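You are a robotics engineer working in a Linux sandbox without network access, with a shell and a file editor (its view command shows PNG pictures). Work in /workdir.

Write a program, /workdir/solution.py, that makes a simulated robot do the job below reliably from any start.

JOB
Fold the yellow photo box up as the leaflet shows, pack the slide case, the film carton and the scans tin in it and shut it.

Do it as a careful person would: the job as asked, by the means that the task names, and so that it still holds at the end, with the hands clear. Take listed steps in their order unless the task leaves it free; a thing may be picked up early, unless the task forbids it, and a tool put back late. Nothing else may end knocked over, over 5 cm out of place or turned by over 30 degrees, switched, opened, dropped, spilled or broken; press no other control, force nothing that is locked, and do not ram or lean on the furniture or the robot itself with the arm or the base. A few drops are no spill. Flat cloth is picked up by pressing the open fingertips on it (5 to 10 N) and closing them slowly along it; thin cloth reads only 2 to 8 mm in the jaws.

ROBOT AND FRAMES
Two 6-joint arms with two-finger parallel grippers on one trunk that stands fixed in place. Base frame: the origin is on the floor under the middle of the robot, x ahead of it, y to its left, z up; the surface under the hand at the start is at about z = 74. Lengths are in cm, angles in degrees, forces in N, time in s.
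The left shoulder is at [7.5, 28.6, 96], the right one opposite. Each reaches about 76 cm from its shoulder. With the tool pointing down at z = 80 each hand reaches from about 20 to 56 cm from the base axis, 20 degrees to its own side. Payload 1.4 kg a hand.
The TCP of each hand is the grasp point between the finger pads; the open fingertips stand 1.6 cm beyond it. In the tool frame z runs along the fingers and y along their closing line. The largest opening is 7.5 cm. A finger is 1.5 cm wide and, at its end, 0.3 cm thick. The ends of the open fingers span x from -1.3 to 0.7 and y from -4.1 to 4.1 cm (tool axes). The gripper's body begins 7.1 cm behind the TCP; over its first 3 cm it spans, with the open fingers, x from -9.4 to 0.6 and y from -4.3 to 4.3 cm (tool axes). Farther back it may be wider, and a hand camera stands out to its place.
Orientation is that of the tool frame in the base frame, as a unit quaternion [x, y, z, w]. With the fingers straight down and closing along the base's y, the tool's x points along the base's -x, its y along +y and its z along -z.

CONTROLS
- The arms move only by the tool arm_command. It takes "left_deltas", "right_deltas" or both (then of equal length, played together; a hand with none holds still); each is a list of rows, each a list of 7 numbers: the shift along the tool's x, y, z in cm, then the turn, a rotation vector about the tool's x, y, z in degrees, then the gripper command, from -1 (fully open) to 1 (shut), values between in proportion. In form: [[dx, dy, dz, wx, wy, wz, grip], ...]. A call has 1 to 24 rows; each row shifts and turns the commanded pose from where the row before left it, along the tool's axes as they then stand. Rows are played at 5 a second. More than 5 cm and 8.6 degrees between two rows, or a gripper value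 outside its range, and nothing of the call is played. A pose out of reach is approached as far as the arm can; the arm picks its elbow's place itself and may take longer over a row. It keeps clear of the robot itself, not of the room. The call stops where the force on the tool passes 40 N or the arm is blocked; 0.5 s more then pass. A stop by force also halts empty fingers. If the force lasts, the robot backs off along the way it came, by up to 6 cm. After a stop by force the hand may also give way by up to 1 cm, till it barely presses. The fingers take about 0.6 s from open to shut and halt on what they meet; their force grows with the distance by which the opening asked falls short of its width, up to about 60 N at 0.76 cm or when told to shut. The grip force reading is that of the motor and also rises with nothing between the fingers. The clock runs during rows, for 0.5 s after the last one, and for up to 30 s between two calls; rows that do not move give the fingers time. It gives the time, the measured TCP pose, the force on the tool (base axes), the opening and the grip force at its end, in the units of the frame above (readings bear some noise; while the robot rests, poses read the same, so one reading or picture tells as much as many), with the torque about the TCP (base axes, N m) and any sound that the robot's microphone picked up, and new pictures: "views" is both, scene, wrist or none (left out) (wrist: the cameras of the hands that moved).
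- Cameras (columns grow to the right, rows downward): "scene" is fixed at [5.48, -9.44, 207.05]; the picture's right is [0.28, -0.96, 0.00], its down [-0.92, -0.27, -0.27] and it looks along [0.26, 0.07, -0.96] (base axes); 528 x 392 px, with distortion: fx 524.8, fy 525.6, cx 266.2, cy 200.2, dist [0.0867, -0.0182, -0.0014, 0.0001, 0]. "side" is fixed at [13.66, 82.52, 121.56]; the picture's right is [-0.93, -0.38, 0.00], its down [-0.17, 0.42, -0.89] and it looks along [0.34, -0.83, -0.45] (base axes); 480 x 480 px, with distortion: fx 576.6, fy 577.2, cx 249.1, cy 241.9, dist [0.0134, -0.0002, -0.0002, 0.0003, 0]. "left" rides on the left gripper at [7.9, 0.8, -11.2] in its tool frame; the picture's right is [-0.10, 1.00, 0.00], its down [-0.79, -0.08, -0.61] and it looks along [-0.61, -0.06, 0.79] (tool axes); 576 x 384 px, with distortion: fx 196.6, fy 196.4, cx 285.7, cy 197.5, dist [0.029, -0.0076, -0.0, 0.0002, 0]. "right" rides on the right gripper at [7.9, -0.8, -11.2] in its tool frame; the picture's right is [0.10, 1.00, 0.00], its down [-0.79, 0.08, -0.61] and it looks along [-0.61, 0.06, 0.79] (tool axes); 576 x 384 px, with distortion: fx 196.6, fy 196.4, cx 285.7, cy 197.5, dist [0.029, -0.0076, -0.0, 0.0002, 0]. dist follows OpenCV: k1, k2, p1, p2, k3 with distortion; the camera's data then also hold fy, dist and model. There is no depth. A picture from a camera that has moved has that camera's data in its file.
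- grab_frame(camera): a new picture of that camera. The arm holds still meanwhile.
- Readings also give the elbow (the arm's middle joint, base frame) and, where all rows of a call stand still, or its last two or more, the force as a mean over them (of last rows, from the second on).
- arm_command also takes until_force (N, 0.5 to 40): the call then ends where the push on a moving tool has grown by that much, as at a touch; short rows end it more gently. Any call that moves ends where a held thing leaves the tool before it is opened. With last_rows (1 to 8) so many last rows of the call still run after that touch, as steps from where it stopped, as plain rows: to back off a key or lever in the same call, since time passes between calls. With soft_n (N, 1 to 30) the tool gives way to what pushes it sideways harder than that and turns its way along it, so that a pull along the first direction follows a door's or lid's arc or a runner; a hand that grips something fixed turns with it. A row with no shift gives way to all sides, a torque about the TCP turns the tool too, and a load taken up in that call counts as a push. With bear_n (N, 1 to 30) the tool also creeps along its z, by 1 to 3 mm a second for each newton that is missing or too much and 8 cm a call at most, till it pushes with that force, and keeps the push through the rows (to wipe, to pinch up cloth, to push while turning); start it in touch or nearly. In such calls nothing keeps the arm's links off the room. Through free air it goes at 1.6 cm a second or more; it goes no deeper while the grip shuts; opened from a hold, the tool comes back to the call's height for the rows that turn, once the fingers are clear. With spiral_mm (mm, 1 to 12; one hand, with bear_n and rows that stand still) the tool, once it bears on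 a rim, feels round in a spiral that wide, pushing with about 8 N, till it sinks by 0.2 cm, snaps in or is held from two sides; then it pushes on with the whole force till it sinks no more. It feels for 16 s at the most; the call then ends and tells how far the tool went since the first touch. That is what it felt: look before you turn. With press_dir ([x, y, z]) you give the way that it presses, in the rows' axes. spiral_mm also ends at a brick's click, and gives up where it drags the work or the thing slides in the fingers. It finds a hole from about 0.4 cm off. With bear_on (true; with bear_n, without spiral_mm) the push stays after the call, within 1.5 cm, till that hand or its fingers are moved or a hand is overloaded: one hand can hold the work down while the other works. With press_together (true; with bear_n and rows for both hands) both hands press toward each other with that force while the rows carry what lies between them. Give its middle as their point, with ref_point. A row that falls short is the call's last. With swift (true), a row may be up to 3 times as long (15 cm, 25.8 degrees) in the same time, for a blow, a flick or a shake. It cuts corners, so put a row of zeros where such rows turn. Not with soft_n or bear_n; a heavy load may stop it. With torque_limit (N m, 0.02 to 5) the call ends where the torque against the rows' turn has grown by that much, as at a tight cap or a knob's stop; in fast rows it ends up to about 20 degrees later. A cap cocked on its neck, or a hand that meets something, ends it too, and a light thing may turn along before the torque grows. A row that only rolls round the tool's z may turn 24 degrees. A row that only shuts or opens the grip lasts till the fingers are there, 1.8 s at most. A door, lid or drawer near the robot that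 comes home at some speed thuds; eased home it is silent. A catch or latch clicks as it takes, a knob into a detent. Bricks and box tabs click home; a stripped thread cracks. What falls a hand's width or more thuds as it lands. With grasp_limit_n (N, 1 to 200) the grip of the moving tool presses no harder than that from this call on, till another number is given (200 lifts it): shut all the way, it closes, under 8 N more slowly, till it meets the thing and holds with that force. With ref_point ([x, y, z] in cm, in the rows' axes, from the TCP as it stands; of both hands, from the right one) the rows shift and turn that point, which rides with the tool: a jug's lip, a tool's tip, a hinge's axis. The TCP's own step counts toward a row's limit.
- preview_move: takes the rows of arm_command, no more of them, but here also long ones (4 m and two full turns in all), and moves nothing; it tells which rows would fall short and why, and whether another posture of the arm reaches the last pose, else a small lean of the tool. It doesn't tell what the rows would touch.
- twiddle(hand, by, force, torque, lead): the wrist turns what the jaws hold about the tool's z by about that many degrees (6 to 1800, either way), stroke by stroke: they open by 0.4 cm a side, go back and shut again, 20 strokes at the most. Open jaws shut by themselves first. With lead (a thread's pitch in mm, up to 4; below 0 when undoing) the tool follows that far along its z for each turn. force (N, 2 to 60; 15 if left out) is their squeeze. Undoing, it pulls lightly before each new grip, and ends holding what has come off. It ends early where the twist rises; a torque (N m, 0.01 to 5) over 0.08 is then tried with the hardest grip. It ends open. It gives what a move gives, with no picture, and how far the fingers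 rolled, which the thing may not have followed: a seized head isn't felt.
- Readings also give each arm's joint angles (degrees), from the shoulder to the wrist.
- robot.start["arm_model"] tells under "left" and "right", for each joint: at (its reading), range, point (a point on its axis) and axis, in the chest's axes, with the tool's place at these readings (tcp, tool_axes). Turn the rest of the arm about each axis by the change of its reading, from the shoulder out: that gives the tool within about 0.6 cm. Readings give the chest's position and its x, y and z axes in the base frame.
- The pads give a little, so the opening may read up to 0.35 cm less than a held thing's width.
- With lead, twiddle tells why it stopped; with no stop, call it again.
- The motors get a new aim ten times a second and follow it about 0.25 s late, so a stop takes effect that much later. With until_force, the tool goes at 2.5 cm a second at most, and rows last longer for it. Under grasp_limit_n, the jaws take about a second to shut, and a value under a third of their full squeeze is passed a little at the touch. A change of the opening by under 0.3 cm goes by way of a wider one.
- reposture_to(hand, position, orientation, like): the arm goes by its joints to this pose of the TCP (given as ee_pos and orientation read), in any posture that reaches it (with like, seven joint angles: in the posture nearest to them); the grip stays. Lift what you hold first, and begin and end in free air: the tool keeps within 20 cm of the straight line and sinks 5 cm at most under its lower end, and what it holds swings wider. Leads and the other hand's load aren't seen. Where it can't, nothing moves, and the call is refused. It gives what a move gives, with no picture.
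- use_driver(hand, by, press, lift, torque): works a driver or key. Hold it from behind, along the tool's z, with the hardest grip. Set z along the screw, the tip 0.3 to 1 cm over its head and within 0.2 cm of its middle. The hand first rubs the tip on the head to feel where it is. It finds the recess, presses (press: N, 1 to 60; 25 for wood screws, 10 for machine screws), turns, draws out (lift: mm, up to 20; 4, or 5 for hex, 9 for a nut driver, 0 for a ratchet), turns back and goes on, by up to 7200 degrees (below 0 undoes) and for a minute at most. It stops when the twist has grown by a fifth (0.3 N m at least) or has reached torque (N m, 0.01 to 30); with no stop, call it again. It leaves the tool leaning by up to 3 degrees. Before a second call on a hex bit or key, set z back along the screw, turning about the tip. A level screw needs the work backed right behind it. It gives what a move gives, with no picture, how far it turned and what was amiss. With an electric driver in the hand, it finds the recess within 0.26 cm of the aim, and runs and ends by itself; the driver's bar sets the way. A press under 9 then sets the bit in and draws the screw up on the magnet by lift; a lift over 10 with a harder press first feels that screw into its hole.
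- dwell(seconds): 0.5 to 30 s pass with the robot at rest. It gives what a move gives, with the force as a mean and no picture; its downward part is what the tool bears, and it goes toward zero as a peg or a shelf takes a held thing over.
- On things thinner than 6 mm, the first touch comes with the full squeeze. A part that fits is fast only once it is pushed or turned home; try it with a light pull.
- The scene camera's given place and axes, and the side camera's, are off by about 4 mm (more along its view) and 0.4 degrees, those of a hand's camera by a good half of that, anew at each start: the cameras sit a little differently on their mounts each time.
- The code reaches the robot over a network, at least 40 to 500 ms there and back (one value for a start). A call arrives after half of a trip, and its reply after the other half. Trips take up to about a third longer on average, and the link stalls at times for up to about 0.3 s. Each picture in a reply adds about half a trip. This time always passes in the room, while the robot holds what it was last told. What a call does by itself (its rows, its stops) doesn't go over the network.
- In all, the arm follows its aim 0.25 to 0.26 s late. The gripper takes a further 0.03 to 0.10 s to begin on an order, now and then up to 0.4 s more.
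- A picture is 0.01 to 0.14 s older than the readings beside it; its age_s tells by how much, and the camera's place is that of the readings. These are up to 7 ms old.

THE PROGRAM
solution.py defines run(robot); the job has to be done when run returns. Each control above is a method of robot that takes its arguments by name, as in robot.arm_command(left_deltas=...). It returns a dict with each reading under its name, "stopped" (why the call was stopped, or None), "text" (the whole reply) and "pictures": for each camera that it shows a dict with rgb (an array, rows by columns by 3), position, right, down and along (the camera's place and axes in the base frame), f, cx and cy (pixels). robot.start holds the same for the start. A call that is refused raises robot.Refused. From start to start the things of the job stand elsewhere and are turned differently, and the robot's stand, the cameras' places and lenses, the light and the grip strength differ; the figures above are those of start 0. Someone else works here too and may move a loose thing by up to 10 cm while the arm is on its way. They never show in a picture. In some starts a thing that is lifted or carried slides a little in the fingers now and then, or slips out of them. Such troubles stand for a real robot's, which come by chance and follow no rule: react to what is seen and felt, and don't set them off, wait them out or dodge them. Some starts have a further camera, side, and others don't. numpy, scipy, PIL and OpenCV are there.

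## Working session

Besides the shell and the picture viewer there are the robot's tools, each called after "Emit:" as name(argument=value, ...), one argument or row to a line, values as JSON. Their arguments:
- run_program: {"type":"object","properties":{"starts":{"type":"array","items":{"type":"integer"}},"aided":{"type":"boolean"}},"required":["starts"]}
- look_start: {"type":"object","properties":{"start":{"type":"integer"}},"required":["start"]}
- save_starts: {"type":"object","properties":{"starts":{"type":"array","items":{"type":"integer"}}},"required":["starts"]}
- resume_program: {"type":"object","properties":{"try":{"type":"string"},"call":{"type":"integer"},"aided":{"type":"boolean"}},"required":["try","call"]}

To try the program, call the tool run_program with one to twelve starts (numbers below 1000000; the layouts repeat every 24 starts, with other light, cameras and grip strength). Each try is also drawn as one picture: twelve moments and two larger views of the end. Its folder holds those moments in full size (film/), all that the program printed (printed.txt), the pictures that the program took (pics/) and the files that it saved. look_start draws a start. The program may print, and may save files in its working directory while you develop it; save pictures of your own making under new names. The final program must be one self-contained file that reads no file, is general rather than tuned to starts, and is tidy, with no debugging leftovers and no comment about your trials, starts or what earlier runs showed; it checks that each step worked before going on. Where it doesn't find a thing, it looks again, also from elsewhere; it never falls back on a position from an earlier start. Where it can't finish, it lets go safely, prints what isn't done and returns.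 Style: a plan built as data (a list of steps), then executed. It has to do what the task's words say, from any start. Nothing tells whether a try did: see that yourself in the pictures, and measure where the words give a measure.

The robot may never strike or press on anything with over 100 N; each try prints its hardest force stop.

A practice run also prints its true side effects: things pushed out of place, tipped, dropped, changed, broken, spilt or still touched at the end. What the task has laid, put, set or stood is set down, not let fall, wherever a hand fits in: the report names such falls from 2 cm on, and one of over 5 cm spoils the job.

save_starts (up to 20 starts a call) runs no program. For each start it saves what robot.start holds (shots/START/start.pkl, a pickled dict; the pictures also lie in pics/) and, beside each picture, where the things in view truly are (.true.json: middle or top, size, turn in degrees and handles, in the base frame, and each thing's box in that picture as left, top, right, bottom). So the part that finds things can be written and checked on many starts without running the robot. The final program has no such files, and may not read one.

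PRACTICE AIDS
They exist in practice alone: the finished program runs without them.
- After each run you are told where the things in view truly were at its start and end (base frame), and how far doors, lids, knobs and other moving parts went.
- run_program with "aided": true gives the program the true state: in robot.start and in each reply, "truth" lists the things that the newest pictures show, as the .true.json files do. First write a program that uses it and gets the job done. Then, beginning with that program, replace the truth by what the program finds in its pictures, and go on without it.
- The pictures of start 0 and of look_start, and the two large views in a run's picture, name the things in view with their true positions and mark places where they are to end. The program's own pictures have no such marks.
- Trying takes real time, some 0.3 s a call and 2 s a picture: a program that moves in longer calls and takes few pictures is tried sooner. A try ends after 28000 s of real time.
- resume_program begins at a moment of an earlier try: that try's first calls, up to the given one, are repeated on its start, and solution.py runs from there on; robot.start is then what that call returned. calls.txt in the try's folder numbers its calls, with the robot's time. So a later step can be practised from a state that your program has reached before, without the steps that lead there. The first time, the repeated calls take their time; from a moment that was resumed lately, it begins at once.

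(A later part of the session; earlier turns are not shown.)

```bash
cd /workdir && cat src/d_vision.py; cat dev/tap.py; cat lg.sh lf.sh
```

```text
# ---------------------------------------------------------------- seeing
TABLE = 74.0
HINGES = [name for name in PANELS if name != 'base']


def camera_axes(picture):
    return Rotation.from_matrix(np.array([picture['right'], picture['down'], picture['along']]).T).as_matrix()


class View:
    """A picture, with the joint angles of the arm that took it."""

    def __init__(self, name, picture, mount):
        self.name, self.picture = name, picture
        self.pose = np.array(picture['position'], float), camera_axes(picture)
        if mount:
            R = self.pose[1] @ mount[1].T
            self.joints = joints_for(name, self.pose[0] - R @ mount[0], R)[0]
        self.rgb = picture['rgb'].astype(np.float32)
        red, green, blue = np.moveaxis(self.rgb, -1, 0)
        self.light = (red + green + blue) / 3
        self.tint = green - blue
        self.yellow = np.clip((self.tint / (3 * self.light + 20) - 0.12) / 0.12, 0, 1) * (red > 0.9 * green)
        self.clear = np.ones(self.light.shape, np.float32)
        self.eye, self.axes = self.pose

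    def local(self, points):
        return (points - self.eye) @ self.axes

    def project(self, local):
        """Pixels of points given in the camera's axes; NaN where it cannot see them."""
        c = self.picture
        k1, k2, p1, p2, k3 = c['dist']
        depth = np.where(local[..., 2] > 0.4 * norm(local), local[..., 2], np.nan)
        x, y = local[..., 0] / depth, local[..., 1] / depth
        r = x * x + y * y
        s = 1 + r * (k1 + r * (k2 + r * k3))
        return np.stack([c['cx'] + c['f'] * (x * s + 2 * p1 * x * y + p2 * (r + 2 * x * x)),
                         c['cy'] + c['fy'] * (y * s + 2 * p2 * x * y + p1 * (r + 2 * y * y))], -1)

    def rays(self, pixels):
        c = self.picture
        K = np.array([[c['f'], 0, c['cx']], [0, c['fy'], c['cy']], [0, 0, 1]])
        flat = cv2.undistortPoints(np.asarray(pixels, float).reshape(-1, 1, 2), K, np.array(c['dist'], float))
        return unit(np.c_[flat[:, 0], np.ones(len(flat))])

    def sample(self, image, local):
        """The image's values at points given in the camera's axes; NaN outside it."""
        pixels = np.nan_to_num(self.project(local), nan=-9.0)
        return map_coordinates(image, [pixels[..., 1], pixels[..., 0]], order=1, cval=np.nan, output=np.float32)

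    def hide(self, centres, radii):
        """Marks what these spheres may cover as not clear."""
        local = self.local(centres)
        ahead = (norm(local) > radii + 3) & (local[:, 2] > 0)
        height, width = self.clear.shape
        rays = self.rays(np.stack(np.meshgrid(np.arange(2, width, 4), np.arange(2, height, 4)), -1))
        covered = (rays @ local[ahead].T > np.sqrt(norm(local[ahead]) ** 2 - radii[ahead] ** 2)).any(1)
        self.clear *= 1 - cv2.resize(covered.reshape(-1, len(range(2, width, 4))).astype(np.float32), (width, height))


class Belief:
    """Gaussian estimate of the box (place, hinge angles) and of the errors of arms and cameras."""

    def __init__(self, start):
        self.slots, mean, spread = {}, [], []
        parts = [('box', [0] * 3, [50] * 3)] + [(name, [0], [0.2]) for name in HINGES]
        for hand in HANDS:
            parts += [((hand, 'joints'), [0, 0, 0, -1, 0, 0], [0.7, 0.8, 1.0, 2.5, 1.5, 2.0]),
                      ((hand, 'stand'), [0, 0, 0, 0, -0.8, 0], [0.3, 0.3, 0.3, 0.5, 0.5, 0.2]),
                      ((hand, 'mount'), [0] * 6, [0.2] * 3 + [0.25] * 3), ((hand, 'play'), [0] * 6, [1] * 6)]
        parts += [(('scene', 'mount'), [0] * 6, [0.5] * 3 + [0.4] * 3), (('scene', 'play'), [0] * 6, [1] * 6)]
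        for key, value, sigma in parts:
            self.slots[key] = np.arange(len(mean), len(mean) + len(value))
            mean += value
            spread += sigma
        self.x, self.cov = np.array(mean, float), np.diag(np.square(spread))
        self.mounts = {'scene': None}
        for hand in HANDS:
            R = Rotation.from_quat(start[hand + '_orientation']).as_matrix()
            picture = start['pictures'][hand]
            self.mounts[hand] = R.T @ np.subtract(picture['position'], start[hand + '_ee_pos']), R.T @ camera_axes(picture)

    def __getitem__(self, key):
        return self.x[self.slots[key]]

    def expect(self, key, value=None, spread=None):
        """Sets a part of the estimate and forgets how it depended on the rest."""
        i = self.slots[key]
        if value is not None:
            self.x[i] = value
        if spread is not None:
            self.cov[i], self.cov[:, i] = 0, 0
            self.cov[i, i] = np.square(spread)

    def loosen(self, key, spread):
        i = self.slots[key]
        self.cov[i, i] += np.square(spread)

    def angles(self):
        return {name: float(self[name][0]) for name in HINGES}

    def box(self):
        x, y, yaw = self['box']
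        return np.array([x, y, TABLE]), turn(Z, yaw)

    def true_pose(self, hand, q):
        """Where the tool truly is when its joints read q."""
        p, R = tool_pose(hand, q + self[hand, 'joints'])
        stand, play = self[hand, 'stand'], self[hand, 'play']
        lean = turn(stand[3:])
        return (p - TABLE * Z) @ lean.T + TABLE * Z + stand[:3] + play[:3], turn(play[3:]) @ lean @ R

    def reading_for(self, hand, p, R):
        """What the joints read when the tool truly is at this pose."""
        stand, play = self[hand, 'stand'], self[hand, 'play']
        lean = turn(stand[3:])
        q, _ = joints_for(hand, (p - TABLE * Z - stand[:3] - play[:3]) @ lean + TABLE * Z, lean.T @ turn(-play[3:]) @ R)
        return q - self[hand, 'joints']

    def camera(self, view):
        mount = self[view.name, 'mount']
        if view.name == 'scene':
            mount = mount + self['scene', 'play']
            return view.pose[0] + mount[:3], turn(mount[3:]) @ view.pose[1]
        p, R = self.true_pose(view.name, view.joints)
        offset, axes = self.mounts[view.name]
        return p + R @ (offset + mount[:3]), R @ turn(mount[3:]) @ axes

    def camera_in_box(self, view):
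        (eye, axes), (p, R) = self.camera(view), self.box()
        return (eye - p) @ R, R.T @ axes

    def camera_rates(self, view):
        """How the camera shifts and turns in the box frame as each part of the estimate grows."""
        eye, axes = self.camera_in_box(view)
        shifts, spins = np.zeros((2, len(self.x), 3))
        for key, slot in self.slots.items():
            for i in slot if key == 'box' or key[0] == view.name else ():
                self.x[i] += 0.01
                moved = self.camera_in_box(view)
                self.x[i] -= 0.01
                shifts[i], spins[i] = (moved[0] - eye) / 0.01, np.radians(rotvec(moved[1] @ axes.T)) / 0.01
        return shifts, spins

    def outline(self, view, names, rated=True):
        """The edges of the named panels as the view should show them.

        Gives their points, the outward direction across each (one pixel long), whether card lies
        behind it, and how many pixels it moves outward as each part of the estimate grows.
        """
        poses = panel_poses(self.angles())
        eye, axes = self.camera_in_box(view)
        points = card_points(poses, 'rim', names)
        owner = np.concatenate([[name] * len(PANELS[name].rim) for name in names])
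        outward = np.vstack([PANELS[name].rim_normals @ poses[name][1].T for name in names])
        upward = np.array([poses[name][1][:, 2] for name in owner])
        across = unit(np.cross(np.cross(upward, outward), points - eye))
        across *= np.sign((across * outward).sum(1))[:, None]
        points = points + upward * np.sign((across * upward).sum(1))[:, None] * CARD / 2
        distance = norm(points - eye)
        pixel = (distance / view.picture['f'])[:, None]
        behind = card_depth(poses, eye, unit(points + across * 0.06 - eye))
        free = (behind > distance + 0.7) & (card_depth(poses, eye, unit(points - eye)) > distance - 0.7)
        backed = np.isfinite(card_depth(poses, eye, unit(points + across * pixel * 3 - eye)))
        free &= backed == np.isfinite(behind)
        local = (points - eye) @ axes
        free &= view.sample(view.clear, local) > 0.9
        shifts, spins = self.camera_rates(view) if rated else np.zeros((2, len(self.x), 3))
        rates = -across @ shifts.T - np.cross(points - eye, across) @ spins.T
        for name in names:
            mine, hinge = owner == name, name
            while hinge != 'base':
                p, R = poses[hinge]
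                arm = points[mine] - p - R @ PANELS[hinge].hinge
                rates[mine, self.slots[hinge][0]] = np.radians(np.cross(arm, across[mine]) @ R @ PANELS[hinge].axis)
                hinge = PANELS[hinge].parent
        return local[free], (across * pixel @ axes)[free], backed[free], (rates / pixel)[free], owner[free]

    def fit(self, view, hinges=()):
        """Updates the estimate from the card's edges; gives the share of them that was found."""
        self.expect((view.name, 'play'), 0, [0.15] * 3 + [0.1 if view.name == 'scene' else 0.35] * 3)
        if hinges:
            prior, cov = self.x.copy(), self.cov.copy()
            self.match(view, [name for name in PANELS if not any(name in family(hinge) for hinge in hinges)])
            angles = [self.search(view, hinge) for hinge in hinges]
            self.x, self.cov = prior, cov
            for hinge, angle in zip(hinges, angles):
                self.expect(hinge, angle, 3)
        return self.match(view, list(PANELS))

    def search(self, view, hinge):
        """Sets a hinge to the angle that explains the view best, nearness to the expected one counting a little."""
        expected, scores = self[hinge][0], {}
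        for angle in np.arange(0, 121, 3.0):
            self.expect(hinge, angle)
            local, across, backed = self.outline(view, family(hinge), False)[:3]
            offset, found = find_edges(view, local, across, backed, np.full(len(local), 5), 5)
            support = np.where(found, 1 - abs(offset) / 8, -0.5) * np.where(backed, 0.5, 1)
            scores[angle] = support.sum() - abs(angle - expected) / 8
        self.expect(hinge, max(scores, key=scores.get))
        return self[hinge][0]

    def match(self, view, names):
        prior, stiffness, cov = self.x.copy(), np.linalg.inv(self.cov), self.cov
        for widest in (30, 22, 14, 9, 6, 4, 3):
            local, across, backed, rates, owner = self.outline(view, names)
            if len(local) < 30:
                break
            reach = np.clip(3 * np.sqrt(((rates @ self.cov) * rates).sum(1)), 3, widest)
            offset, found = find_edges(view, local, across, backed, reach, widest)
            step = np.zeros(len(prior))
            for scale in (2, 1, 0.5, 0.5):
                miss = offset - rates @ step
                weight = found / (1 + (miss / (scale * reach)) ** 2) ** 2 / (0.8 * reach) ** 2
                information = stiffness + rates.T @ (rates * weight[:, None])
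                step = np.linalg.solve(information, rates.T @ (weight * offset) + stiffness @ (prior - self.x))
            self.x += step
            cov = np.linalg.inv(information)
        else:
            good = found & (abs(miss) < 2)
            share = good[~backed].sum() / max((~backed).sum(), 40)
            self.seen = {name: (int(good[owner == name].sum()), int((owner == name).sum())) for name in PANELS}
            if share > 0.5:
                self.cov = cov
                return share
        self.x = prior
        return 0.0


def find_edges(view, local, across, backed, reach, widest):
    """For each expected edge point: how many pixels outward it truly lies, and whether it was found."""
    steps = np.arange(-widest - 3, widest + 3.1, 0.5)
    line = local[:, None] + across[:, None] * steps[:, None]
    yellow, tint, light = (view.sample(image, line) for image in (view.yellow, view.tint, view.light))
    windows = np.lib.stride_tricks.sliding_window_view(np.stack([yellow, tint, light]), 13, axis=-1)
    inner, outer = windows[..., :6].mean(-1), windows[..., 7:].mean(-1)
    shade = np.minimum(abs(inner[2] - outer[2]) / (inner[2] + outer[2] + 10) * 12, 1.2) * np.minimum(inner[0], outer[0])
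    score = np.nan_to_num(np.where(backed[:, None], shade, inner[0] - outer[0]))
    away = abs(steps[6:-6]) / reach[:, None]
    best = np.where(away > 1, -1, score - 0.2 * away).argmax(1)
    rows = np.arange(len(best))
    profile = np.nan_to_num(np.where(backed[:, None], windows[2][rows, best], windows[1][rows, best]))
    drop = profile[:, :1] - profile[:, -1:]
    inside = np.clip((profile - profile[:, -1:]) / np.where(abs(drop) < 1, 1, drop), 0, 1)
    return steps[best] + 0.5 * (inside.sum(1) - 0.5), score[rows, best] > 0.45


def best_place(looks, points, weights, middle, span, step):
    """The place (x, y, yaw) at which the weighted points collect the most from the (view, image) pairs."""
    score = 0.0
    for _ in range(3):
        xs, ys, yaws = (m + np.arange(-s, s + 1e-6, d) for m, s, d in zip(middle, span, step))
        spots = np.stack(np.meshgrid(xs, ys, TABLE, indexing='ij'), -1).reshape(-1, 1, 3)
        scores = np.array([sum(np.nan_to_num(view.sample(image, view.local(spots + points @ turn(Z, yaw).T))) @ weights
                               for view, image in looks) for yaw in yaws])
        i, j = np.unravel_index(scores.argmax(), scores.shape)
        middle, span, step, score = np.r_[spots[j, 0, :2], yaws[i]], np.array(step), np.array(step) / 3, scores[i, j]
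    return middle, score / abs(weights).sum()


def find_box(views, angles, middle, span):
    """Rough place of the box, folded to these angles, and how well it matches."""
    poses = panel_poses(angles)
    card = card_points(poses, 'face')[::9]
    grid = np.stack(np.meshgrid(np.arange(-18, 19, 2.0), np.arange(-23, 36, 2.0), 0), -1).reshape(-1, 3)
    apart = cKDTree(card_points(poses, 'face')[:, :2]).query(grid[:, :2])[0]
    ring = grid[(apart > 1.2) & (apart < 3.5)]
    looks = [(view, (2 * view.yellow - 1) * view.clear) for view in views]
    return best_place(looks, np.vstack([card, ring]), np.r_[np.ones(len(card)), -np.ones(len(ring))], middle, span, (2.5, 2.5, 8))


def leaflet_face(across, up):
    """Points on the leaflet's face, from the middle of its foot."""
    across, up = np.broadcast_arrays(across, up)
    return np.stack([14.4 * up, across, 26.5 * up], -1).reshape(-1, 3)


def find_leaflet(views):
    across, up = np.linspace(-20, 20, 15), np.linspace(0.03, 0.96, 10)
    face = leaflet_face(across[:, None], up)
    foot = leaflet_face(across, 0)
    ring = np.vstack([foot - 1.2 * X, foot - 2.5 * X, leaflet_face(across, 1.05), leaflet_face(22.2, up), leaflet_face(-22.2, up)])
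    looks = []
    for view in views:
        green = view.rgb[..., 1]
        if (view.yellow > 0.9).sum() > 500:
            bright = (green / np.percentile(green[view.yellow > 0.9], 60) - 0.85) / 0.12
            looks.append((view, np.clip(bright, -1, 1) * view.clear))
    weights = np.r_[np.ones(len(face)), -2 * np.ones(len(ring))]
    return best_place(looks, np.vstack([face, ring]), weights, (60, 15, 0), (27, 36, 56), (3, 3, 8))



# ======== development tap (not part of the final program)
import pickle,time as _time
np.set_printoptions(suppress=True,precision=2,linewidth=200)
LOG=open('log.txt','w')
def log(*a): print(*a,file=LOG,flush=True)
SHORT={'left side':'LS','right side':'RS','left front ear':'LFE','right front ear':'RFE','left back ear':'LBE','right back ear':'RBE','front wall':'FW','wall top':'WT','inner wall':'IW','back wall':'BW','lid':'LID','flap':'FLAP','left wing':'LW','right wing':'RW'}
def things(r):
    t=r.get('truth') or []
    if isinstance(t,dict): t=t['things']
    return {x['name'].replace('yellow photo box ','').replace('lid wing','wing').replace('lid flap','flap'):x for x in t}
def f1(v): return '['+' '.join(f'{x:.1f}' for x in v)+']'
def f2(v): return '['+' '.join(f'{x:.2f}' for x in v)+']'
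class Tap:
    def __init__(s,robot):
        s.r=robot; s.start=robot.start; s.Refused=robot.Refused; s.n=0; s.rec=[]; s.T=things(robot.start); s.shown={}; s.t0=_time.time(); s.hook=None; s.keep(('start',{}),robot.start)
    def keep(s,call,r):
        s.rec.append((call,{k:({c:{a:b for a,b in p.items() if a!='rgb'} for c,p in v.items()} if k=='pictures' else v) for k,v in r.items()}))
        if s.n%10==0: s.save()
    def save(s): pickle.dump(s.rec,open('rec.pkl','wb'))
    def changes(s):
        now={SHORT[n]:f"{s.T[n]['now']:.0f}".replace('-0','0') for n in SHORT if n in s.T}
        b=s.T.get('yellow photo box')
        if b: now['B']=f"{b['centre'][0]},{b['centre'][1]},{b['yaw']:.0f}"+(f",z{b['centre'][2]}" if abs(b['centre'][2]-74.1)>.15 else '')+(f",t{b['tilt']}" if b['tilt'] else '')
        out=' '.join(f'{k}={v}' for k,v in now.items() if s.shown.get(k,'0')!=v); s.shown=now; return out
    def __getattr__(s,name):
        def call(**k):
            s.n+=1
            try: r=getattr(s.r,name)(**k)
            except s.Refused as e: log(s.n,'REFUSED',name,e); raise
            s.T.update(things(r)); s.keep((name,k),r)
            if s.hook: s.hook(name,k,r)
            return r
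        return call
#!/bin/bash
# lg.sh [run glob] : log of a run (default: last)
d=$(ls -d runs/*$1*|tail -1); cat $d/log.txt | cut -c1-${W:-200}; tail -n ${P:-4} $d/printed.txt
#!/bin/bash
./lg.sh $1 | grep -v -E "^[0-9]+ [lr] .*(g[0-9.]+|N) $" | grep -v -E '^ +(File|~|\^|log\(|try:|raise|self\.|B=s)'
```

Emit:
run_program(
  starts=[21,45,69],
  aided=true,
)

```text
start 21: the program ran to its end; ended at 378 s after 209 calls; force stops 0; side effects: none; picture: runs/038_start21/film.png
truly, at the start (base frame, cm): yellow photo box middle [35.6, 9.2, 74.1], turned 19.0 degrees; slide case middle [28.1, -32.3, 75.1], turned -27.0 degrees; yellow photo box inside top [35.5, 9.4, 74.3], turned 19.0 degrees; film carton middle [49.0, -25.3, 75.9], turned -38.0 degrees; scans tin middle [33.6, -20.2, 74.9], turned 90.0 degrees; yellow photo box left side middle [24.9, 5.6, 74.1], turned to -0.0 degrees (shut 90.0, open 0.0); yellow photo box left front ear middle [28.2, -4.1, 74.1], turned to -0.0 degrees (shut 90.0, open 0.0); yellow photo box front wall middle [38.9, -0.5, 74.1], turned to -0.0 degrees (shut 90.0, open 0.0); yellow photo box left back ear middle [21.6, 15.3, 74.1], turned to 0.0 degrees (shut 90.0, open 0.0); yellow photo box wall top middle [39.9, -3.3, 74.1], turned to -0.0 degrees (shut 90.0, open 0.0); yellow photo box inner wall middle [40.9, -6.1, 74.1], turned to -0.0 degrees (shut 90.0, open 0.0); yellow photo box back wall middle [32.2, 19.0, 74.1], turned to -0.0 degrees (shut 90.0, open 0.0); yellow photo box right side middle [46.3, 12.9, 74.1], turned to -0.0 degrees (shut 90.0, open 0.0); yellow photo box right front ear middle [49.6, 3.2, 74.1], turned to -0.0 degrees (shut 90.0, open 0.0); yellow photo box left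 lid wing middle [19.3, 25.3, 74.1], turned to 0.0 degrees (shut 90.0, open 0.0); yellow photo box lid middle [29.1, 28.3, 74.1], turned to 0.0 degrees (shut 90.0, open 0.0)
truly, at the end (base frame, cm): yellow photo box middle [38.1, 6.1, 74.1], turned 0.0 degrees; slide case middle [28.1, -32.3, 75.1], turned -27.0 degrees; yellow photo box inside top [38.1, 6.3, 74.3], turned 0.0 degrees; film carton middle [49.0, -25.3, 75.9], turned -38.0 degrees; scans tin middle [33.6, -20.2, 74.9], turned 90.0 degrees; yellow photo box inner wall middle [38.0, -2.5, 80.2], turned to 61.6 degrees (shut 90.0, open 0.0); yellow photo box wall top middle [38.0, -4.8, 78.6], turned to 38.2 degrees (shut 90.0, open 0.0); yellow photo box front wall middle [38.0, -3.2, 76.2], turned to 51.3 degrees (shut 90.0, open 0.0); yellow photo box right front ear middle [43.9, -1.2, 76.9], turned to 89.6 degrees (shut 90.0, open 0.0); yellow photo box left front ear middle [31.9, -1.2, 77.2], turned to 89.6 degrees (shut 90.0, open 0.0); yellow photo box right back ear middle [44.0, 13.6, 76.9], turned to 86.3 degrees (shut 90.0, open 0.0); yellow photo box left back ear middle [32.0, 13.2, 77.2], turned to 95.3 degrees (shut 90.0, open 0.0); yellow photo box right side middle [46.9, 6.1, 76.8], turned to 87.6 degrees (shut 90.0, open 0.0); yellow photo box back wall middle [38.2, 16.5, 74.2], turned to 0.0 degrees (shut 90.0, open 0.0); yellow photo box left side middle [29.1, 6.2, 76.8], turned to 81.8 degrees (shut 90.0, open 0.0); yellow photo box lid middle [38.2, 26.3, 74.2], turned to -0.0 degrees (shut 90.0, open 0.0)
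truly, parts that move: yellow photo box left side turns from 90 (shut) to 0 (open) degrees: -0 at the start, -0 to 140.7 on the way, 81.8 at the end; yellow photo box left front ear turns from 90 (shut) to 0 (open) degrees: -0 at the start, -8.6 to 163 on the way, 89.6 at the end; yellow photo box front wall turns from 90 (shut) to 0 (open) degrees: -0 at the start, -0.2 to 90.6 on the way, 51.3 at the end; yellow photo box left back ear turns from 90 (shut) to 0 (open) degrees: 0 at the start, -8.7 to 170.7 on the way, 95.3 at the end; yellow photo box wall top turns from 90 (shut) to 0 (open) degrees: -0 at the start, -0.6 to 69.5 on the way, 38.2 at the end; yellow photo box inner wall turns from 90 (shut) to 0 (open) degrees: -0 at the start, -0.1 to 111 on the way, 61.6 at the end; yellow photo box back wall turns from 90 (shut) to 0 (open) degrees: -0 at the start, -0.4 to 0.4 on the way, 0 at the end; yellow photo box right side turns from 90 (shut) to 0 (open) degrees: -0 at the start, -0 to 146.2 on the way, 87.6 at the end

start 45: the program ran to its end; ended at 378 s after 199 calls; force stops 0; side effects: none; picture: runs/038_start45/film.png
truly, at the start (base frame, cm): yellow photo box middle [35.6, 9.2, 74.1], turned 19.0 degrees; slide case middle [28.1, -32.3, 75.1], turned -27.0 degrees; yellow photo box inside top [35.5, 9.4, 74.3], turned 19.0 degrees; film carton middle [49.0, -25.3, 75.9], turned -38.0 degrees; scans tin middle [33.6, -20.2, 74.9], turned 90.0 degrees; yellow photo box left side middle [24.9, 5.6, 74.1], turned to -0.0 degrees (shut 90.0, open 0.0); yellow photo box left back ear middle [21.6, 15.3, 74.1], turned to 0.0 degrees (shut 90.0, open 0.0); yellow photo box left front ear middle [28.2, -4.1, 74.1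], turned to -0.0 degrees (shut 90.0, open 0.0); yellow photo box back wall middle [32.2, 19.0, 74.1], turned to -0.0 degrees (shut 90.0, open 0.0); yellow photo box front wall middle [38.9, -0.5, 74.1], turned to -0.0 degrees (shut 90.0, open 0.0); yellow photo box inner wall middle [40.9, -6.1, 74.1], turned to -0.0 degrees (shut 90.0, open 0.0); yellow photo box wall top middle [39.9, -3.3, 74.1], turned to -0.0 degrees (shut 90.0, open 0.0); yellow photo box left lid wing middle [19.3, 25.3, 74.1], turned to 0.0 degrees (shut 90.0, open 0.0); yellow photo box right side middle [46.3, 12.9, 74.1], turned to -0.0 degrees (shut 90.0, open 0.0); yellow photo box lid middle [29.1, 28.3, 74.1], turned to 0.0 degrees (shut 90.0, open 0.0); yellow photo box right back ear middle [43.0, 22.6, 74.1], turned to 0.0 degrees (shut 90.0, open 0.0)
truly, at the end (base frame, cm): yellow photo box middle [37.8, 5.1, 74.1], turned 0.0 degrees; slide case middle [28.1, -32.3, 75.1], turned -27.0 degrees; yellow photo box inside top [37.8, 5.3, 74.3], turned 0.0 degrees; film carton middle [49.0, -25.3, 75.9], turned -38.0 degrees; scans tin middle [33.6, -20.2, 74.9], turned 90.0 degrees; yellow photo box inner wall middle [37.9, -3.5, 80.2], turned to 62.8 degrees (shut 90.0, open 0.0); yellow photo box wall top middle [37.9, -5.8, 78.7], turned to 37.1 degrees (shut 90.0, open 0.0); yellow photo box front wall middle [37.9, -4.2, 76.2], turned to 51.7 degrees (shut 90.0, open 0.0); yellow photo box left front ear middle [32.0, -2.2, 77.0], turned to 89.7 degrees (shut 90.0, open 0.0); yellow photo box right front ear middle [43.8, -2.1, 77.0], turned to 89.7 degrees (shut 90.0, open 0.0); yellow photo box left back ear middle [31.9, 12.2, 77.0], turned to 94.7 degrees (shut 90.0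, open 0.0); yellow photo box right back ear middle [43.7, 12.6, 77.0], turned to 88.7 degrees (shut 90.0, open 0.0); yellow photo box left side middle [29.0, 5.1, 76.8], turned to 86.2 degrees (shut 90.0, open 0.0); yellow photo box back wall middle [37.7, 15.5, 74.2], turned to 0.0 degrees (shut 90.0, open 0.0); yellow photo box right side middle [46.7, 5.2, 76.8], turned to 85.6 degrees (shut 90.0, open 0.0); yellow photo box lid middle [37.7, 25.3, 74.2], turned to -0.0 degrees (shut 90.0, open 0.0)
truly, parts that move: yellow photo box left side turns from 90 (shut) to 0 (open) degrees: -0 at the start, -0 to 144 on the way, 86.2 at the end; yellow photo box left back ear turns from 90 (shut) to 0 (open) degrees: 0 at the start, -21.6 to 169 on the way, 94.7 at the end; yellow photo box left front ear turns from 90 (shut) to 0 (open) degrees: -0 at the start, -21.6 to 172 on the way, 89.7 at the end; yellow photo box back wall turns from 90 (shut) to 0 (open) degrees: -0 at the start, -0.4 to 0.4 on the way, 0 at the end; yellow photo box front wall turns from 90 (shut) to 0 (open) degrees: -0 at the start, -0.2 to 90.7 on the way, 51.7 at the end; yellow photo box inner wall turns from 90 (shut) to 0 (open) degrees: -0 at the start, -0 to 112.7 on the way, 62.8 at the end; yellow photo box wall top turns from 90 (shut) to 0 (open) degrees: -0 at the start, -0.7 to 67.3 on the way, 37.1 at the end; yellow photo box left lid wing turns from 90 (shut) to 0 (open) degrees: 0 at the start, 0 to 0 on the way, 0 at the end

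start 69: the program ran to its end; ended at 406 s after 226 calls; force stops 1, the hardest at 40 N; side effects: none; picture: runs/038_start69/film.png
truly, at the start (base frame, cm): yellow photo box middle [35.6, 9.2, 74.1], turned 19.0 degrees; slide case middle [28.1, -32.3, 75.1], turned -27.0 degrees; yellow photo box inside top [35.5, 9.4, 74.3], turned 19.0 degrees; film carton middle [49.0, -25.3, 75.9], turned -38.0 degrees; scans tin middle [33.6, -20.2, 74.9], turned 90.0 degrees; yellow photo box left side middle [24.9, 5.6, 74.1], turned to -0.0 degrees (shut 90.0, open 0.0); yellow photo box left front ear middle [28.2, -4.1, 74.1], turned to -0.0 degrees (shut 90.0, open 0.0); yellow photo box front wall middle [38.9, -0.5, 74.1], turned to -0.0 degrees (shut 90.0, open 0.0); yellow photo box wall top middle [39.9, -3.3, 74.1], turned to -0.0 degrees (shut 90.0, open 0.0); yellow photo box left back ear middle [21.6, 15.3, 74.1], turned to 0.0 degrees (shut 90.0, open 0.0); yellow photo box inner wall middle [40.9, -6.1, 74.1], turned to -0.0 degrees (shut 90.0, open 0.0); yellow photo box back wall middle [32.2, 19.0, 74.1], turned to -0.0 degrees (shut 90.0, open 0.0); yellow photo box right side middle [46.3, 12.9, 74.1], turned to -0.0 degrees (shut 90.0, open 0.0); yellow photo box right front ear middle [49.6, 3.2, 74.1], turned to -0.0 degrees (shut 90.0, open 0.0); yellow photo box left lid wing middle [19.3, 25.3, 74.1], turned to 0.0 degrees (shut 90.0, open 0.0); yellow photo box right back ear middle [43.0, 22.6, 74.1], turned to 0.0 degrees (shut 90.0, open 0.0)
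truly, at the end (base frame, cm): yellow photo box middle [38.0, 6.1, 74.1], turned 1.0 degrees; slide case middle [28.1, -32.3, 75.1], turned -27.0 degrees; yellow photo box inside top [38.0, 6.3, 74.3], turned 1.0 degrees; film carton middle [49.0, -25.3, 75.9], turned -38.0 degrees; scans tin middle [33.6, -20.2, 74.9], turned 90.0 degrees; yellow photo box inner wall middle [38.1, -2.8, 80.6], turned to 39.7 degrees (shut 90.0, open 0.0); yellow photo box wall top middle [38.1, -4.9, 78.6], turned to 49.7 degrees (shut 90.0, open 0.0); yellow photo box front wall middle [38.1, -3.3, 76.2], turned to 50.3 degrees (shut 90.0, open 0.0); yellow photo box left front ear middle [32.0, -1.3, 77.2], turned to 89.5 degrees (shut 90.0, open 0.0); yellow photo box right front ear middle [43.9, -1.2, 76.9], turned to 89.5 degrees (shut 90.0, open 0.0); yellow photo box right back ear middle [43.8, 13.6, 76.9], turned to 86.9 degrees (shut 90.0, open 0.0); yellow photo box left back ear middle [31.8, 13.1, 77.2], turned to 94.5 degrees (shut 90.0, open 0.0); yellow photo box right side middle [46.8, 6.2, 76.8], turned to 88.2 degrees (shut 90.0, open 0.0); yellow photo box left side middle [29.0, 6.0, 76.8], turned to 82.0 degrees (shut 90.0, open 0.0); yellow photo box back wall middle [37.9, 16.4, 74.2], turned to 0.0 degrees (shut 90.0, open 0.0); yellow photo box lid middle [37.8, 26.2, 74.2], turned to -0.0 degrees (shut 90.0, open 0.0)
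truly, parts that move: yellow photo box left side turns from 90 (shut) to 0 (open) degrees: -0 at the start, -0 to 138.3 on the way, 82 at the end; yellow photo box left front ear turns from 90 (shut) to 0 (open) degrees: -0 at the start, -7.6 to 172 on the way, 89.5 at the end; yellow photo box front wall turns from 90 (shut) to 0 (open) degrees: -0 at the start, -0.2 to 92.9 on the way, 50.3 at the end; yellow photo box wall top turns from 90 (shut) to 0 (open) degrees: -0 at the start, -0.7 to 91.2 on the way, 49.7 at the end; yellow photo box left back ear turns from 90 (shut) to 0 (open) degrees: 0 at the start, -7.5 to 169.6 on the way, 94.5 at the end; yellow photo box inner wall turns from 90 (shut) to 0 (open) degrees: -0 at the start, -0.1 to 75.1 on the way, 39.7 at the end; yellow photo box back wall turns from 90 (shut) to 0 (open) degrees: -0 at the start, -0.8 to 0.5 on the way, 0 at the end; yellow photo box right side turns from 90 (shut) to 0 (open) degrees: -0 at the start, -0 to 146.9 on the way, 88.2 at the end
```

```bash
cd /workdir && for s in 21 45 69; do echo "#### $s"; ./lg.sh 038_start$s | sed -n '/== raise_front/,$p'; done
```

```text
#### 21
== raise_front t= 292.5
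152 l [0.73 10.02 9.02] F[-0.4 0.6 -1.2] g0.0 44N 
154 l [0.24 10.20 9.00] F[-0.3 1.5 -0.6] g0.0 44N 
156 l [-0.38 4.15 0.55] F[-2.2 0.6 10.4] g0.0 44N 
157 l [-0.40 4.16 0.46] F[-2.6 0.8 19.3] g0.0 44N 
159 r a0.0 I[13.1 5.9] O[13.1 5.9] r-41 F[0.2 -0.6 1.7] g0.0 37N 
160 look right moved [-0.1 0.2 0.0] play [0.0 -0.1 0.0 0.1 0.1 -0.1] 187 
  plan 0.9/0.4s right [ -1.5   9.    0.  180. ] [-0.3 4.0 0.5]
161 r a0.0 I[13.0 0.7] O[13.0 0.7] r-42 F[0.6 0.7 2.4] g0.0 37N 
162 r a-0.0 I[-2.1 8.8] O[-2.1 8.8] r-31 F[2.5 2.8 2.5] g0.0 37N FW=86 WT=8 IW=38
163 r a-0.0 I[-2.1 8.8] O[-2.1 8.8] r-31 F[1.1 2.2 2.8] g0.0 38N FW=87
164 r a0.0 I[8.1 11.8] O[8.1 11.8] r-30 F[0.9 -0.8 -1.3] g0.0 37N FW=45 WT=1 IW=23
165 look right moved [0.0 0.2 0.5] play [-0.0 -0.0 0.0 -0.0 0.1 -0.0] 235 FW:48>42(45) IW:25>19(23) 
== nudge left side t= 317.9
166 l [0.50 3.27 8.44] F[0.9 0.2 -1.8] g0.0 45N 
167 l [0.16 3.50 8.46] F[0.3 0.5 -1.8] g0.0 44N 
170 l [4.18 10.24 0.51] F[0.9 2.9 15.1] g0.0 44N 
171 l [4.18 10.23 0.43] F[-1.3 2.6 18.1] g0.0 44N 
174 r a-0.0 I[-1.5 8.4] O[3.9 8.0] r-4 F[1.7 -0.3 1.1] g5.5 
175 look right moved [-0.0 0.1 -0.3] play [-0.0 -0.0 -0.0 -0.2 0.1 0.1] 291 LS:68>70(68) LFE:90>84(90) 
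  plan inf/0.0s 1.7/1.9s right [-3. -9.  0.  0.] [4.1 10.2 0.4]
176 r a0.2 I[-5.4 4.4] O[0.1 4.1] r-3 F[-1.9 3.2 0.3] g5.5 LS=91
177 r a0.2 I[-3.5 8.4] O[2.0 8.0] r-4 F[0.5 -0.1 -2.3] g5.5 LS=82
== nudge right side t= 336.6
180 r a-0.0 I[-1.5 8.5] O[3.9 8.2] r-3 F[3.0 -4.7 -0.7] g5.5 
181 look right moved [-0.0 -0.0 0.1] play [0.0 -0.0 -0.0 0.0 0.1 -0.1] 340 FW:45>47(45) WT:1>5(1) IW:23>26(23) 
  plan 1.9/0.0s right [  3.  27.   0. 180.] [4.2 10.2 0.4]
182 r a0.2 I[-5.5 4.2] O[-0.0 3.8] r-4 F[-2.6 4.7 -0.6] g5.5 RS=91
183 r a0.1 I[-3.5 8.1] O[2.0 7.8] r-3 F[-0.7 0.5 -1.1] g5.5 RS=88
== roll_front t= 344.6
184 l [4.88 9.86 8.49] F[0.5 0.6 -0.3] g0.0 45N 
186 l [4.53 9.93 8.58] F[0.8 -0.7 -0.7] g7.5 
188 look left moved [0.1 0.1 0.2] play [-0.1 -0.1 0.0 -0.0 0.1 -0.2] 152 LS:82>84(82) LFE:90>93(90) RFE:95>92(95) 
189 l [0.03 3.93 7.23] F[-0.5 0.3 1.2] g7.5 
190 l [-0.03 3.87 5.26] F[0.0 -0.3 1.7] g7.5 LS=86 LBE=96 FW=44 B=38.0,5.9,-1
191 l [-0.12 2.27 4.87] F[-3.7 1.5 15.9] g7.5 LS=92 RS=92 LBE=115 RBE=111 B=37.9,5.8,-1
193 r a0.1 I[8.0 10.7] O[13.0 7.3] r-34 F[2.2 0.9 0.3] g6.0 LBE=117 RBE=114
194 look right moved [-0.0 -0.0 0.1] play [-0.0 0.0 0.2 0.2 -0.0 -0.1] 310 LS:82>82(92) LBE:95>95(117) RS:88>88(92) RBE:86>86(114) 
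  plan 0.1/0.1s right [  0.   0.   0. 180.] [-0.0 2.1 4.9]
195 r a0.0 I[7.5 7.7] O[12.4 4.3] r-35 F[1.8 -0.2 1.4] g6.0 RBE=115
196 r a-0.1 I[5.0 8.0] O[9.8 4.5] r-35 F[2.8 1.5 1.0] g6.0 LBE=118 FW=51 WT=2
197 r a-0.1 I[0.9 9.1] O[5.9 5.9] r-32 F[1.4 1.6 -0.8] g6.0 FW=78 IW=24
198 r a-0.1 I[-2.2 8.3] O[3.2 5.7] r-25 F[2.8 3.5 3.1] g6.0 FW=90 WT=10 IW=40
199 r a-0.1 I[-3.1 6.7] O[2.6 5.0] r-16 F[1.1 3.8 4.9] g6.0 RBE=116 FW=91 WT=31 IW=52
200 r a-0.2 I[-3.5 4.9] O[1.9 4.2] r-8 F[0.8 2.2 7.1] g5.4 FW=90 WT=57
201 r a-0.1 I[-2.9 3.5] O[1.0 3.2] r-4 F[2.9 -0.3 4.0] g3.9 RBE=117 WT=68 IW=64
202 r a-0.0 I[-1.4 2.2] O[1.1 2.2] r0 F[-1.6 -3.0 3.1] g2.5 RFE=92 WT=70 IW=92
203 r a-0.1 I[-0.2 2.1] O[0.7 2.2] r1 F[-0.4 0.4 3.5] g0.9 40N RFE=90 RBE=118 WT=69 IW=111
204 r a-0.1 I[-0.2 2.0] O[0.7 2.1] r1 F[-2.3 -3.1 12.0] g0.9 40N 
205 r a0.1 I[-1.4 1.7] O[2.6 1.8] r2 F[0.4 -1.3 3.1] g4.0 FW=89 WT=64 IW=101
206 r a-0.2 I[-2.3 7.6] O[1.7 7.7] r1 F[-1.3 -1.6 -1.0] g4.0 LBE=119 FW=52 WT=38 IW=62 B=38.0,5.8,-1
207 l [0.50 2.48 10.73] F[-0.9 0.2 -0.4] g7.5 LS=82 RS=88 LBE=95 RBE=86 FW=51 B=38.1,6.1,0
#### 45
== raise_front t= 283.9
140 l [0.01 9.27 8.65] F[-0.1 -0.2 -2.2] g0.0 
142 l [-0.36 9.43 8.67] F[-0.1 0.1 -1.2] g0.0 
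144 l [-0.26 3.90 0.35] F[0.7 -0.1 7.4] g0.0 
145 l [-0.28 3.94 0.19] F[-1.1 -0.1 18.1] g0.0 
147 r a0.1 I[13.2 5.9] O[13.2 5.9] r-41 F[0.9 0.8 1.1] g0.0 27N 
148 look right moved [-0.1 0.1 -0.0] play [-0.0 0.0 0.1 0.1 0.2 -0.1] 201 
  plan 1.0/0.4s right [ -1.5   9.    0.  180. ] [-0.2 3.9 0.2]
149 r a0.0 I[13.1 0.7] O[13.1 0.7] r-42 F[1.9 -0.4 1.7] g0.0 26N 
150 r a0.1 I[-2.1 8.8] O[-2.1 8.8] r-31 F[3.3 2.6 2.1] g0.0 26N FW=90 WT=7 IW=33
151 r a0.1 I[-2.1 8.8] O[-2.1 8.8] r-31 F[2.4 2.2 3.2] g0.0 27N 
152 r a-0.0 I[8.1 11.9] O[8.1 11.9] r-30 F[0.7 0.1 -2.5] g0.0 27N FW=47 WT=1 IW=22
153 look right moved [-0.1 -0.1 1.0] play [0.0 0.0 0.0 -0.1 0.0 -0.1] 232 FW:48>44(47) IW:25>18(22) 
== nudge left side t= 310.9
154 l [0.36 3.47 8.32] F[0.6 0.5 -2.5] g0.0 
155 l [-0.02 3.68 8.42] F[2.0 -0.9 -1.1] g0.0 
158 l [4.27 10.22 0.33] F[-1.7 1.1 2.8] g0.0 
159 l [4.23 10.16 0.18] F[-0.8 2.1 16.7] g0.0 B=37.7,5.0,0
162 r a0.0 I[-1.6 8.5] O[3.9 8.1] r-4 F[-0.2 0.1 0.5] g5.5 RBE=88
163 look right moved [0.1 0.2 -0.4] play [-0.0 -0.0 -0.0 -0.1 0.0 0.1] 292 LS:70>73(70) 
  plan inf/0.0s 1.5/2.2s right [-3. -9.  0.  0.] [4.1 10.1 0.1]
164 r a-0.0 I[-5.3 4.3] O[0.2 4.0] r-4 F[-2.1 2.3 -0.2] g5.5 LS=88
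165 r a0.1 I[-3.5 8.4] O[2.0 8.0] r-4 F[-1.0 0.3 -2.2] g5.5 LS=86
== nudge right side t= 331.6
168 r a0.2 I[-1.9 8.5] O[3.6 8.1] r-4 F[1.0 -2.3 1.4] g5.5 
169 look right moved [-0.0 -0.0 0.1] play [0.0 0.0 0.0 -0.0 0.0 -0.1] 361 FW:47>52(47) RS:69>71(69) 
  plan 1.9/0.0s right [  3.  27.   0. 180.] [4.1 10.0 0.2]
170 r a0.1 I[-5.3 4.0] O[0.2 3.7] r-3 F[-2.4 5.4 -1.3] g5.5 RS=92
171 r a0.1 I[-3.4 8.2] O[2.1 7.8] r-3 F[-0.5 0.6 -2.0] g5.5 RS=86
== roll_front t= 340.3
172 l [4.74 9.57 8.32] F[-0.6 1.2 -1.6] g0.0 
174 l [4.42 9.70 8.39] F[0.7 0.9 -1.0] g7.5 
176 look left moved [0.2 0.0 -0.1] play [-0.1 -0.0 -0.0 0.0 0.1 0.0] 164 LS:86>89(86) LBE:94>91(94) RBE:88>86(88) 
177 l [-0.21 4.08 7.49] F[-0.6 0.5 1.2] g7.5 
178 l [-0.31 3.97 7.43] F[-0.2 -1.2 -0.2] g7.5 
179 l [0.04 3.80 7.77] F[-1.4 -0.3 -0.4] g7.5 
180 l [-0.32 3.94 5.63] F[0.2 -0.4 1.5] g7.5 
181 l [-0.35 2.56 4.81] F[-1.9 0.3 13.9] g7.5 LS=92 RS=89 LBE=114 RBE=108 B=37.6,5.0,0
183 r a0.0 I[8.0 10.7] O[13.0 7.3] r-34 F[2.0 -0.6 0.6] g6.0 RS=92 LBE=119 RBE=112
184 look right moved [-0.0 0.0 0.0] play [0.0 -0.0 0.2 0.1 0.0 -0.1] 371 LS:86>88(92) LBE:94>95(119) RS:86>86(92) RBE:88>89(112) 
  plan 0.5/0.0s right [  0.   0.   0. 180.] [-0.5 2.3 4.8]
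185 r a-0.1 I[7.4 7.7] O[12.4 4.3] r-35 F[-0.2 0.2 1.0] g6.0 
186 r a-0.2 I[5.0 8.0] O[9.9 4.5] r-35 F[2.5 2.0 1.1] g6.0 FW=51
187 r a-0.0 I[0.9 9.1] O[5.9 5.9] r-32 F[1.3 1.0 -0.9] g6.0 FW=79 WT=2
188 r a-0.0 I[-2.1 8.4] O[3.3 5.8] r-25 F[4.3 4.4 2.5] g6.0 RBE=113 FW=91 WT=10 IW=38
189 r a-0.0 I[-3.2 6.7] O[2.6 5.1] r-16 F[2.9 3.9 4.2] g6.0 WT=34 IW=49
190 r a-0.1 I[-3.3 5.0] O[2.0 4.2] r-8 F[1.4 2.4 7.1] g5.4 RFE=95 WT=61 IW=50
191 r a-0.1 I[-3.0 3.4] O[1.1 3.1] r-4 F[2.6 -1.0 4.7] g4.1 RFE=94 LBE=120 FW=90 WT=65 IW=68
192 r a-0.1 I[-1.5 2.2] O[1.0 2.2] r0 F[2.1 -1.6 2.9] g2.5 LFE=93 RFE=93 RBE=114 WT=67 IW=95
193 r a-0.0 I[-0.3 2.2] O[0.6 2.2] r1 F[0.5 -0.9 3.3] g0.8 39N LFE=90 RFE=90 IW=113
194 r a-0.1 I[-0.2 2.1] O[0.6 2.1] r1 F[3.8 -0.3 10.1] g0.8 39N 
195 r a0.1 I[-1.4 1.6] O[2.6 1.7] r2 F[0.1 -1.3 1.9] g4.0 WT=63 IW=104
196 r a-0.2 I[-2.1 7.9] O[1.8 7.9] r0 F[-0.7 -0.4 -0.7] g4.0 FW=88 WT=54 IW=86
197 l [0.02 2.56 10.44] F[-0.3 0.9 -1.2] g7.5 LS=86 RS=86 LBE=95 RBE=89 FW=52 WT=37 IW=63 B=37.8,5.1,0
#### 69
== raise_front t= 320.9
169 l [-0.27 9.48 8.98] F[0.6 -0.2 -1.4] g0.0 
171 l [-0.67 9.65 9.03] F[-0.9 1.3 -1.4] g0.0 
173 l [-0.64 4.16 0.62] F[-2.4 1.8 17.6] g0.0 
174 l [-0.64 4.15 0.60] F[-2.8 1.6 18.4] g0.0 
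176 r a0.0 I[13.2 6.0] O[13.2 6.0] r-41 F[-1.3 -0.0 1.0] g0.0 5N 
177 look right moved [-0.0 0.1 0.2] play [-0.0 -0.0 0.0 0.2 0.1 -0.1] 198 
  plan 0.8/0.4s right [ -1.5   9.    0.  180. ] [-0.6 4.1 0.6]
178 r a0.1 I[13.0 0.8] O[13.0 0.8] r-42 F[1.0 1.1 1.4] g0.0 4N 
179 r a0.1 I[-2.0 8.8] O[-2.0 8.8] r-30 F[2.2 3.3 2.8] g0.0 4N LFE=99 RFE=98 FW=93 WT=7 IW=31
180 r a0.1 I[-2.0 8.8] O[-2.0 8.8] r-30 F[2.3 1.7 2.6] g0.0 4N 
181 r a-0.1 I[8.0 12.1] O[8.0 12.1] r-30 F[-0.8 0.3 -2.7] g0.0 5N LFE=96 RFE=92 FW=48 WT=1 IW=21
182 look right moved [-0.1 0.1 1.1] play [0.0 -0.0 0.0 0.1 -0.0 -0.1] 270 IW:25>23(21) 
== nudge left side t= 346.2
183 l [0.21 3.53 8.78] F[1.0 0.2 -1.6] g0.0 
184 l [-0.12 3.74 8.80] F[0.8 0.1 -2.9] g0.0 
186 l [4.03 10.23 0.66] F[0.7 2.2 16.8] g0.0 
187 l [4.02 10.22 0.64] F[0.3 2.9 16.7] g0.0 
190 r a-0.1 I[-1.6 8.4] O[3.9 8.1] r-3 F[-0.2 0.7 0.1] g5.5 
191 look right moved [0.1 -0.1 -0.1] play [-0.0 0.1 -0.0 -0.1 0.0 0.2] 288 LS:66>68(66) 
  plan inf/0.0s 1.7/1.8s right [-3. -9.  0.  0.] [3.9 10.3 0.6]
192 r a0.0 I[-5.3 4.2] O[0.2 3.9] r-3 F[-2.4 3.1 0.9] g5.5 LS=88
193 r a0.2 I[-3.4 8.2] O[2.1 7.9] r-4 F[1.4 -0.1 -2.1] g5.5 LS=82 B=37.7,5.5,-1
== nudge right side t= 363.6
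196 r a0.2 I[-1.8 8.4] O[3.7 8.0] r-4 F[-1.3 2.2 1.0] g5.5 
197 look right moved [-0.0 -0.0 0.1] play [0.1 -0.0 -0.0 -0.1 -0.0 -0.0] 373 IW:21>23(21) 
  plan 1.9/0.0s right [  3.  27.   0. 180.] [3.9 10.3 0.6]
198 r a0.1 I[-5.3 4.0] O[0.3 3.6] r-3 F[-0.8 2.1 -1.3] g5.5 RS=92 B=37.7,5.5,-1,t1
199 r a0.1 I[-3.4 8.2] O[2.1 7.9] r-4 F[0.2 0.8 -1.7] g5.5 RS=88 B=37.7,5.5,-1
== roll_front t= 371.8
200 l [4.58 9.90 8.73] F[1.3 -0.1 -1.8] g0.0 
202 l [4.37 9.97 8.96] F[-1.6 0.3 0.3] g7.5 
204 look left moved [0.0 -0.1 0.2] play [-0.0 0.1 -0.1 0.1 0.0 -0.2] 168 LS:82>84(82) LFE:96>94(96) RS:88>90(88) RBE:87>84(87) 
205 l [0.11 4.22 7.22] F[-0.1 -0.3 0.3] g7.5 
206 l [0.06 4.05 7.27] F[-0.5 -0.1 1.1] g7.5 
207 l [0.06 4.14 5.31] F[-1.2 1.3 1.2] g7.5 
208 l [0.26 2.55 4.90] F[-5.7 -0.4 14.8] g7.5 LS=90 RS=92 LBE=111 RBE=114
210 r a0.2 I[8.0 10.6] O[13.0 7.2] r-34 F[-1.5 -0.1 -0.3] g6.0 LBE=112 RBE=120
211 look right moved [0.0 0.0 -0.0] play [-0.0 -0.1 0.2 0.1 0.1 0.1] 319 LS:82>83(90) LBE:94>94(112) RS:88>89(92) RBE:87>87(120) 
  plan 0.1/0.1s right [  0.   0.   0. 180.] [0.4 2.3 4.8]
212 r a-0.1 I[7.3 7.6] O[12.3 4.2] r-35 F[-0.0 1.3 1.5] g6.0 LS=91
213 r a-0.2 I[5.2 8.0] O[10.1 4.5] r-35 F[3.3 1.5 0.7] g6.0 RBE=122 FW=51
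214 r a-0.1 I[1.0 9.1] O[6.0 5.9] r-32 F[1.0 0.6 -1.5] g6.0 FW=79 WT=2 B=37.8,5.6,-1
215 r a-0.1 I[-2.2 8.3] O[3.3 5.8] r-25 F[1.9 3.6 2.2] g6.0 FW=91 WT=11 IW=38
216 r a-0.1 I[-3.3 6.8] O[2.4 5.1] r-16 F[1.8 3.9 4.9] g6.0 RBE=124 WT=36 IW=46
217 r a-0.1 I[-3.5 5.0] O[1.8 4.2] r-8 F[1.7 1.3 5.2] g5.4 FW=90 WT=64
218 r a-0.2 I[-2.8 3.3] O[1.1 3.1] r-4 F[2.3 -0.2 3.8] g3.9 LFE=94 LBE=111 WT=80 IW=55
219 r a-0.1 I[-1.6 2.4] O[0.9 2.4] r-1 F[-0.4 -2.1 5.0] g2.5 LFE=90 RFE=90 RBE=125 FW=89 WT=91 IW=67
220 r a-0.1 I[-1.3 2.3] O[0.7 2.3] r-0 F[1.8 0.7 5.4] g1.9 26N WT=89 IW=74
221 r a-0.0 I[-1.3 2.2] O[0.7 2.2] r0 F[0.6 0.5 13.1] g1.9 26N WT=88 IW=75
222 r a0.1 I[-1.8 1.7] O[2.2 1.7] r1 F[-0.2 -1.8 2.3] g4.0 RBE=126 WT=89 IW=72
223 r a0.0 I[-2.4 7.8] O[1.6 7.8] r0 F[-0.6 -0.6 -1.1] g4.0 LS=92 RBE=127 FW=51 WT=50 IW=40
224 l [0.72 2.70 10.53] F[-0.1 0.3 -2.4] g7.5 LS=82 RS=88 LBE=94 RBE=87 FW=50 B=38.0,6.1,1
```

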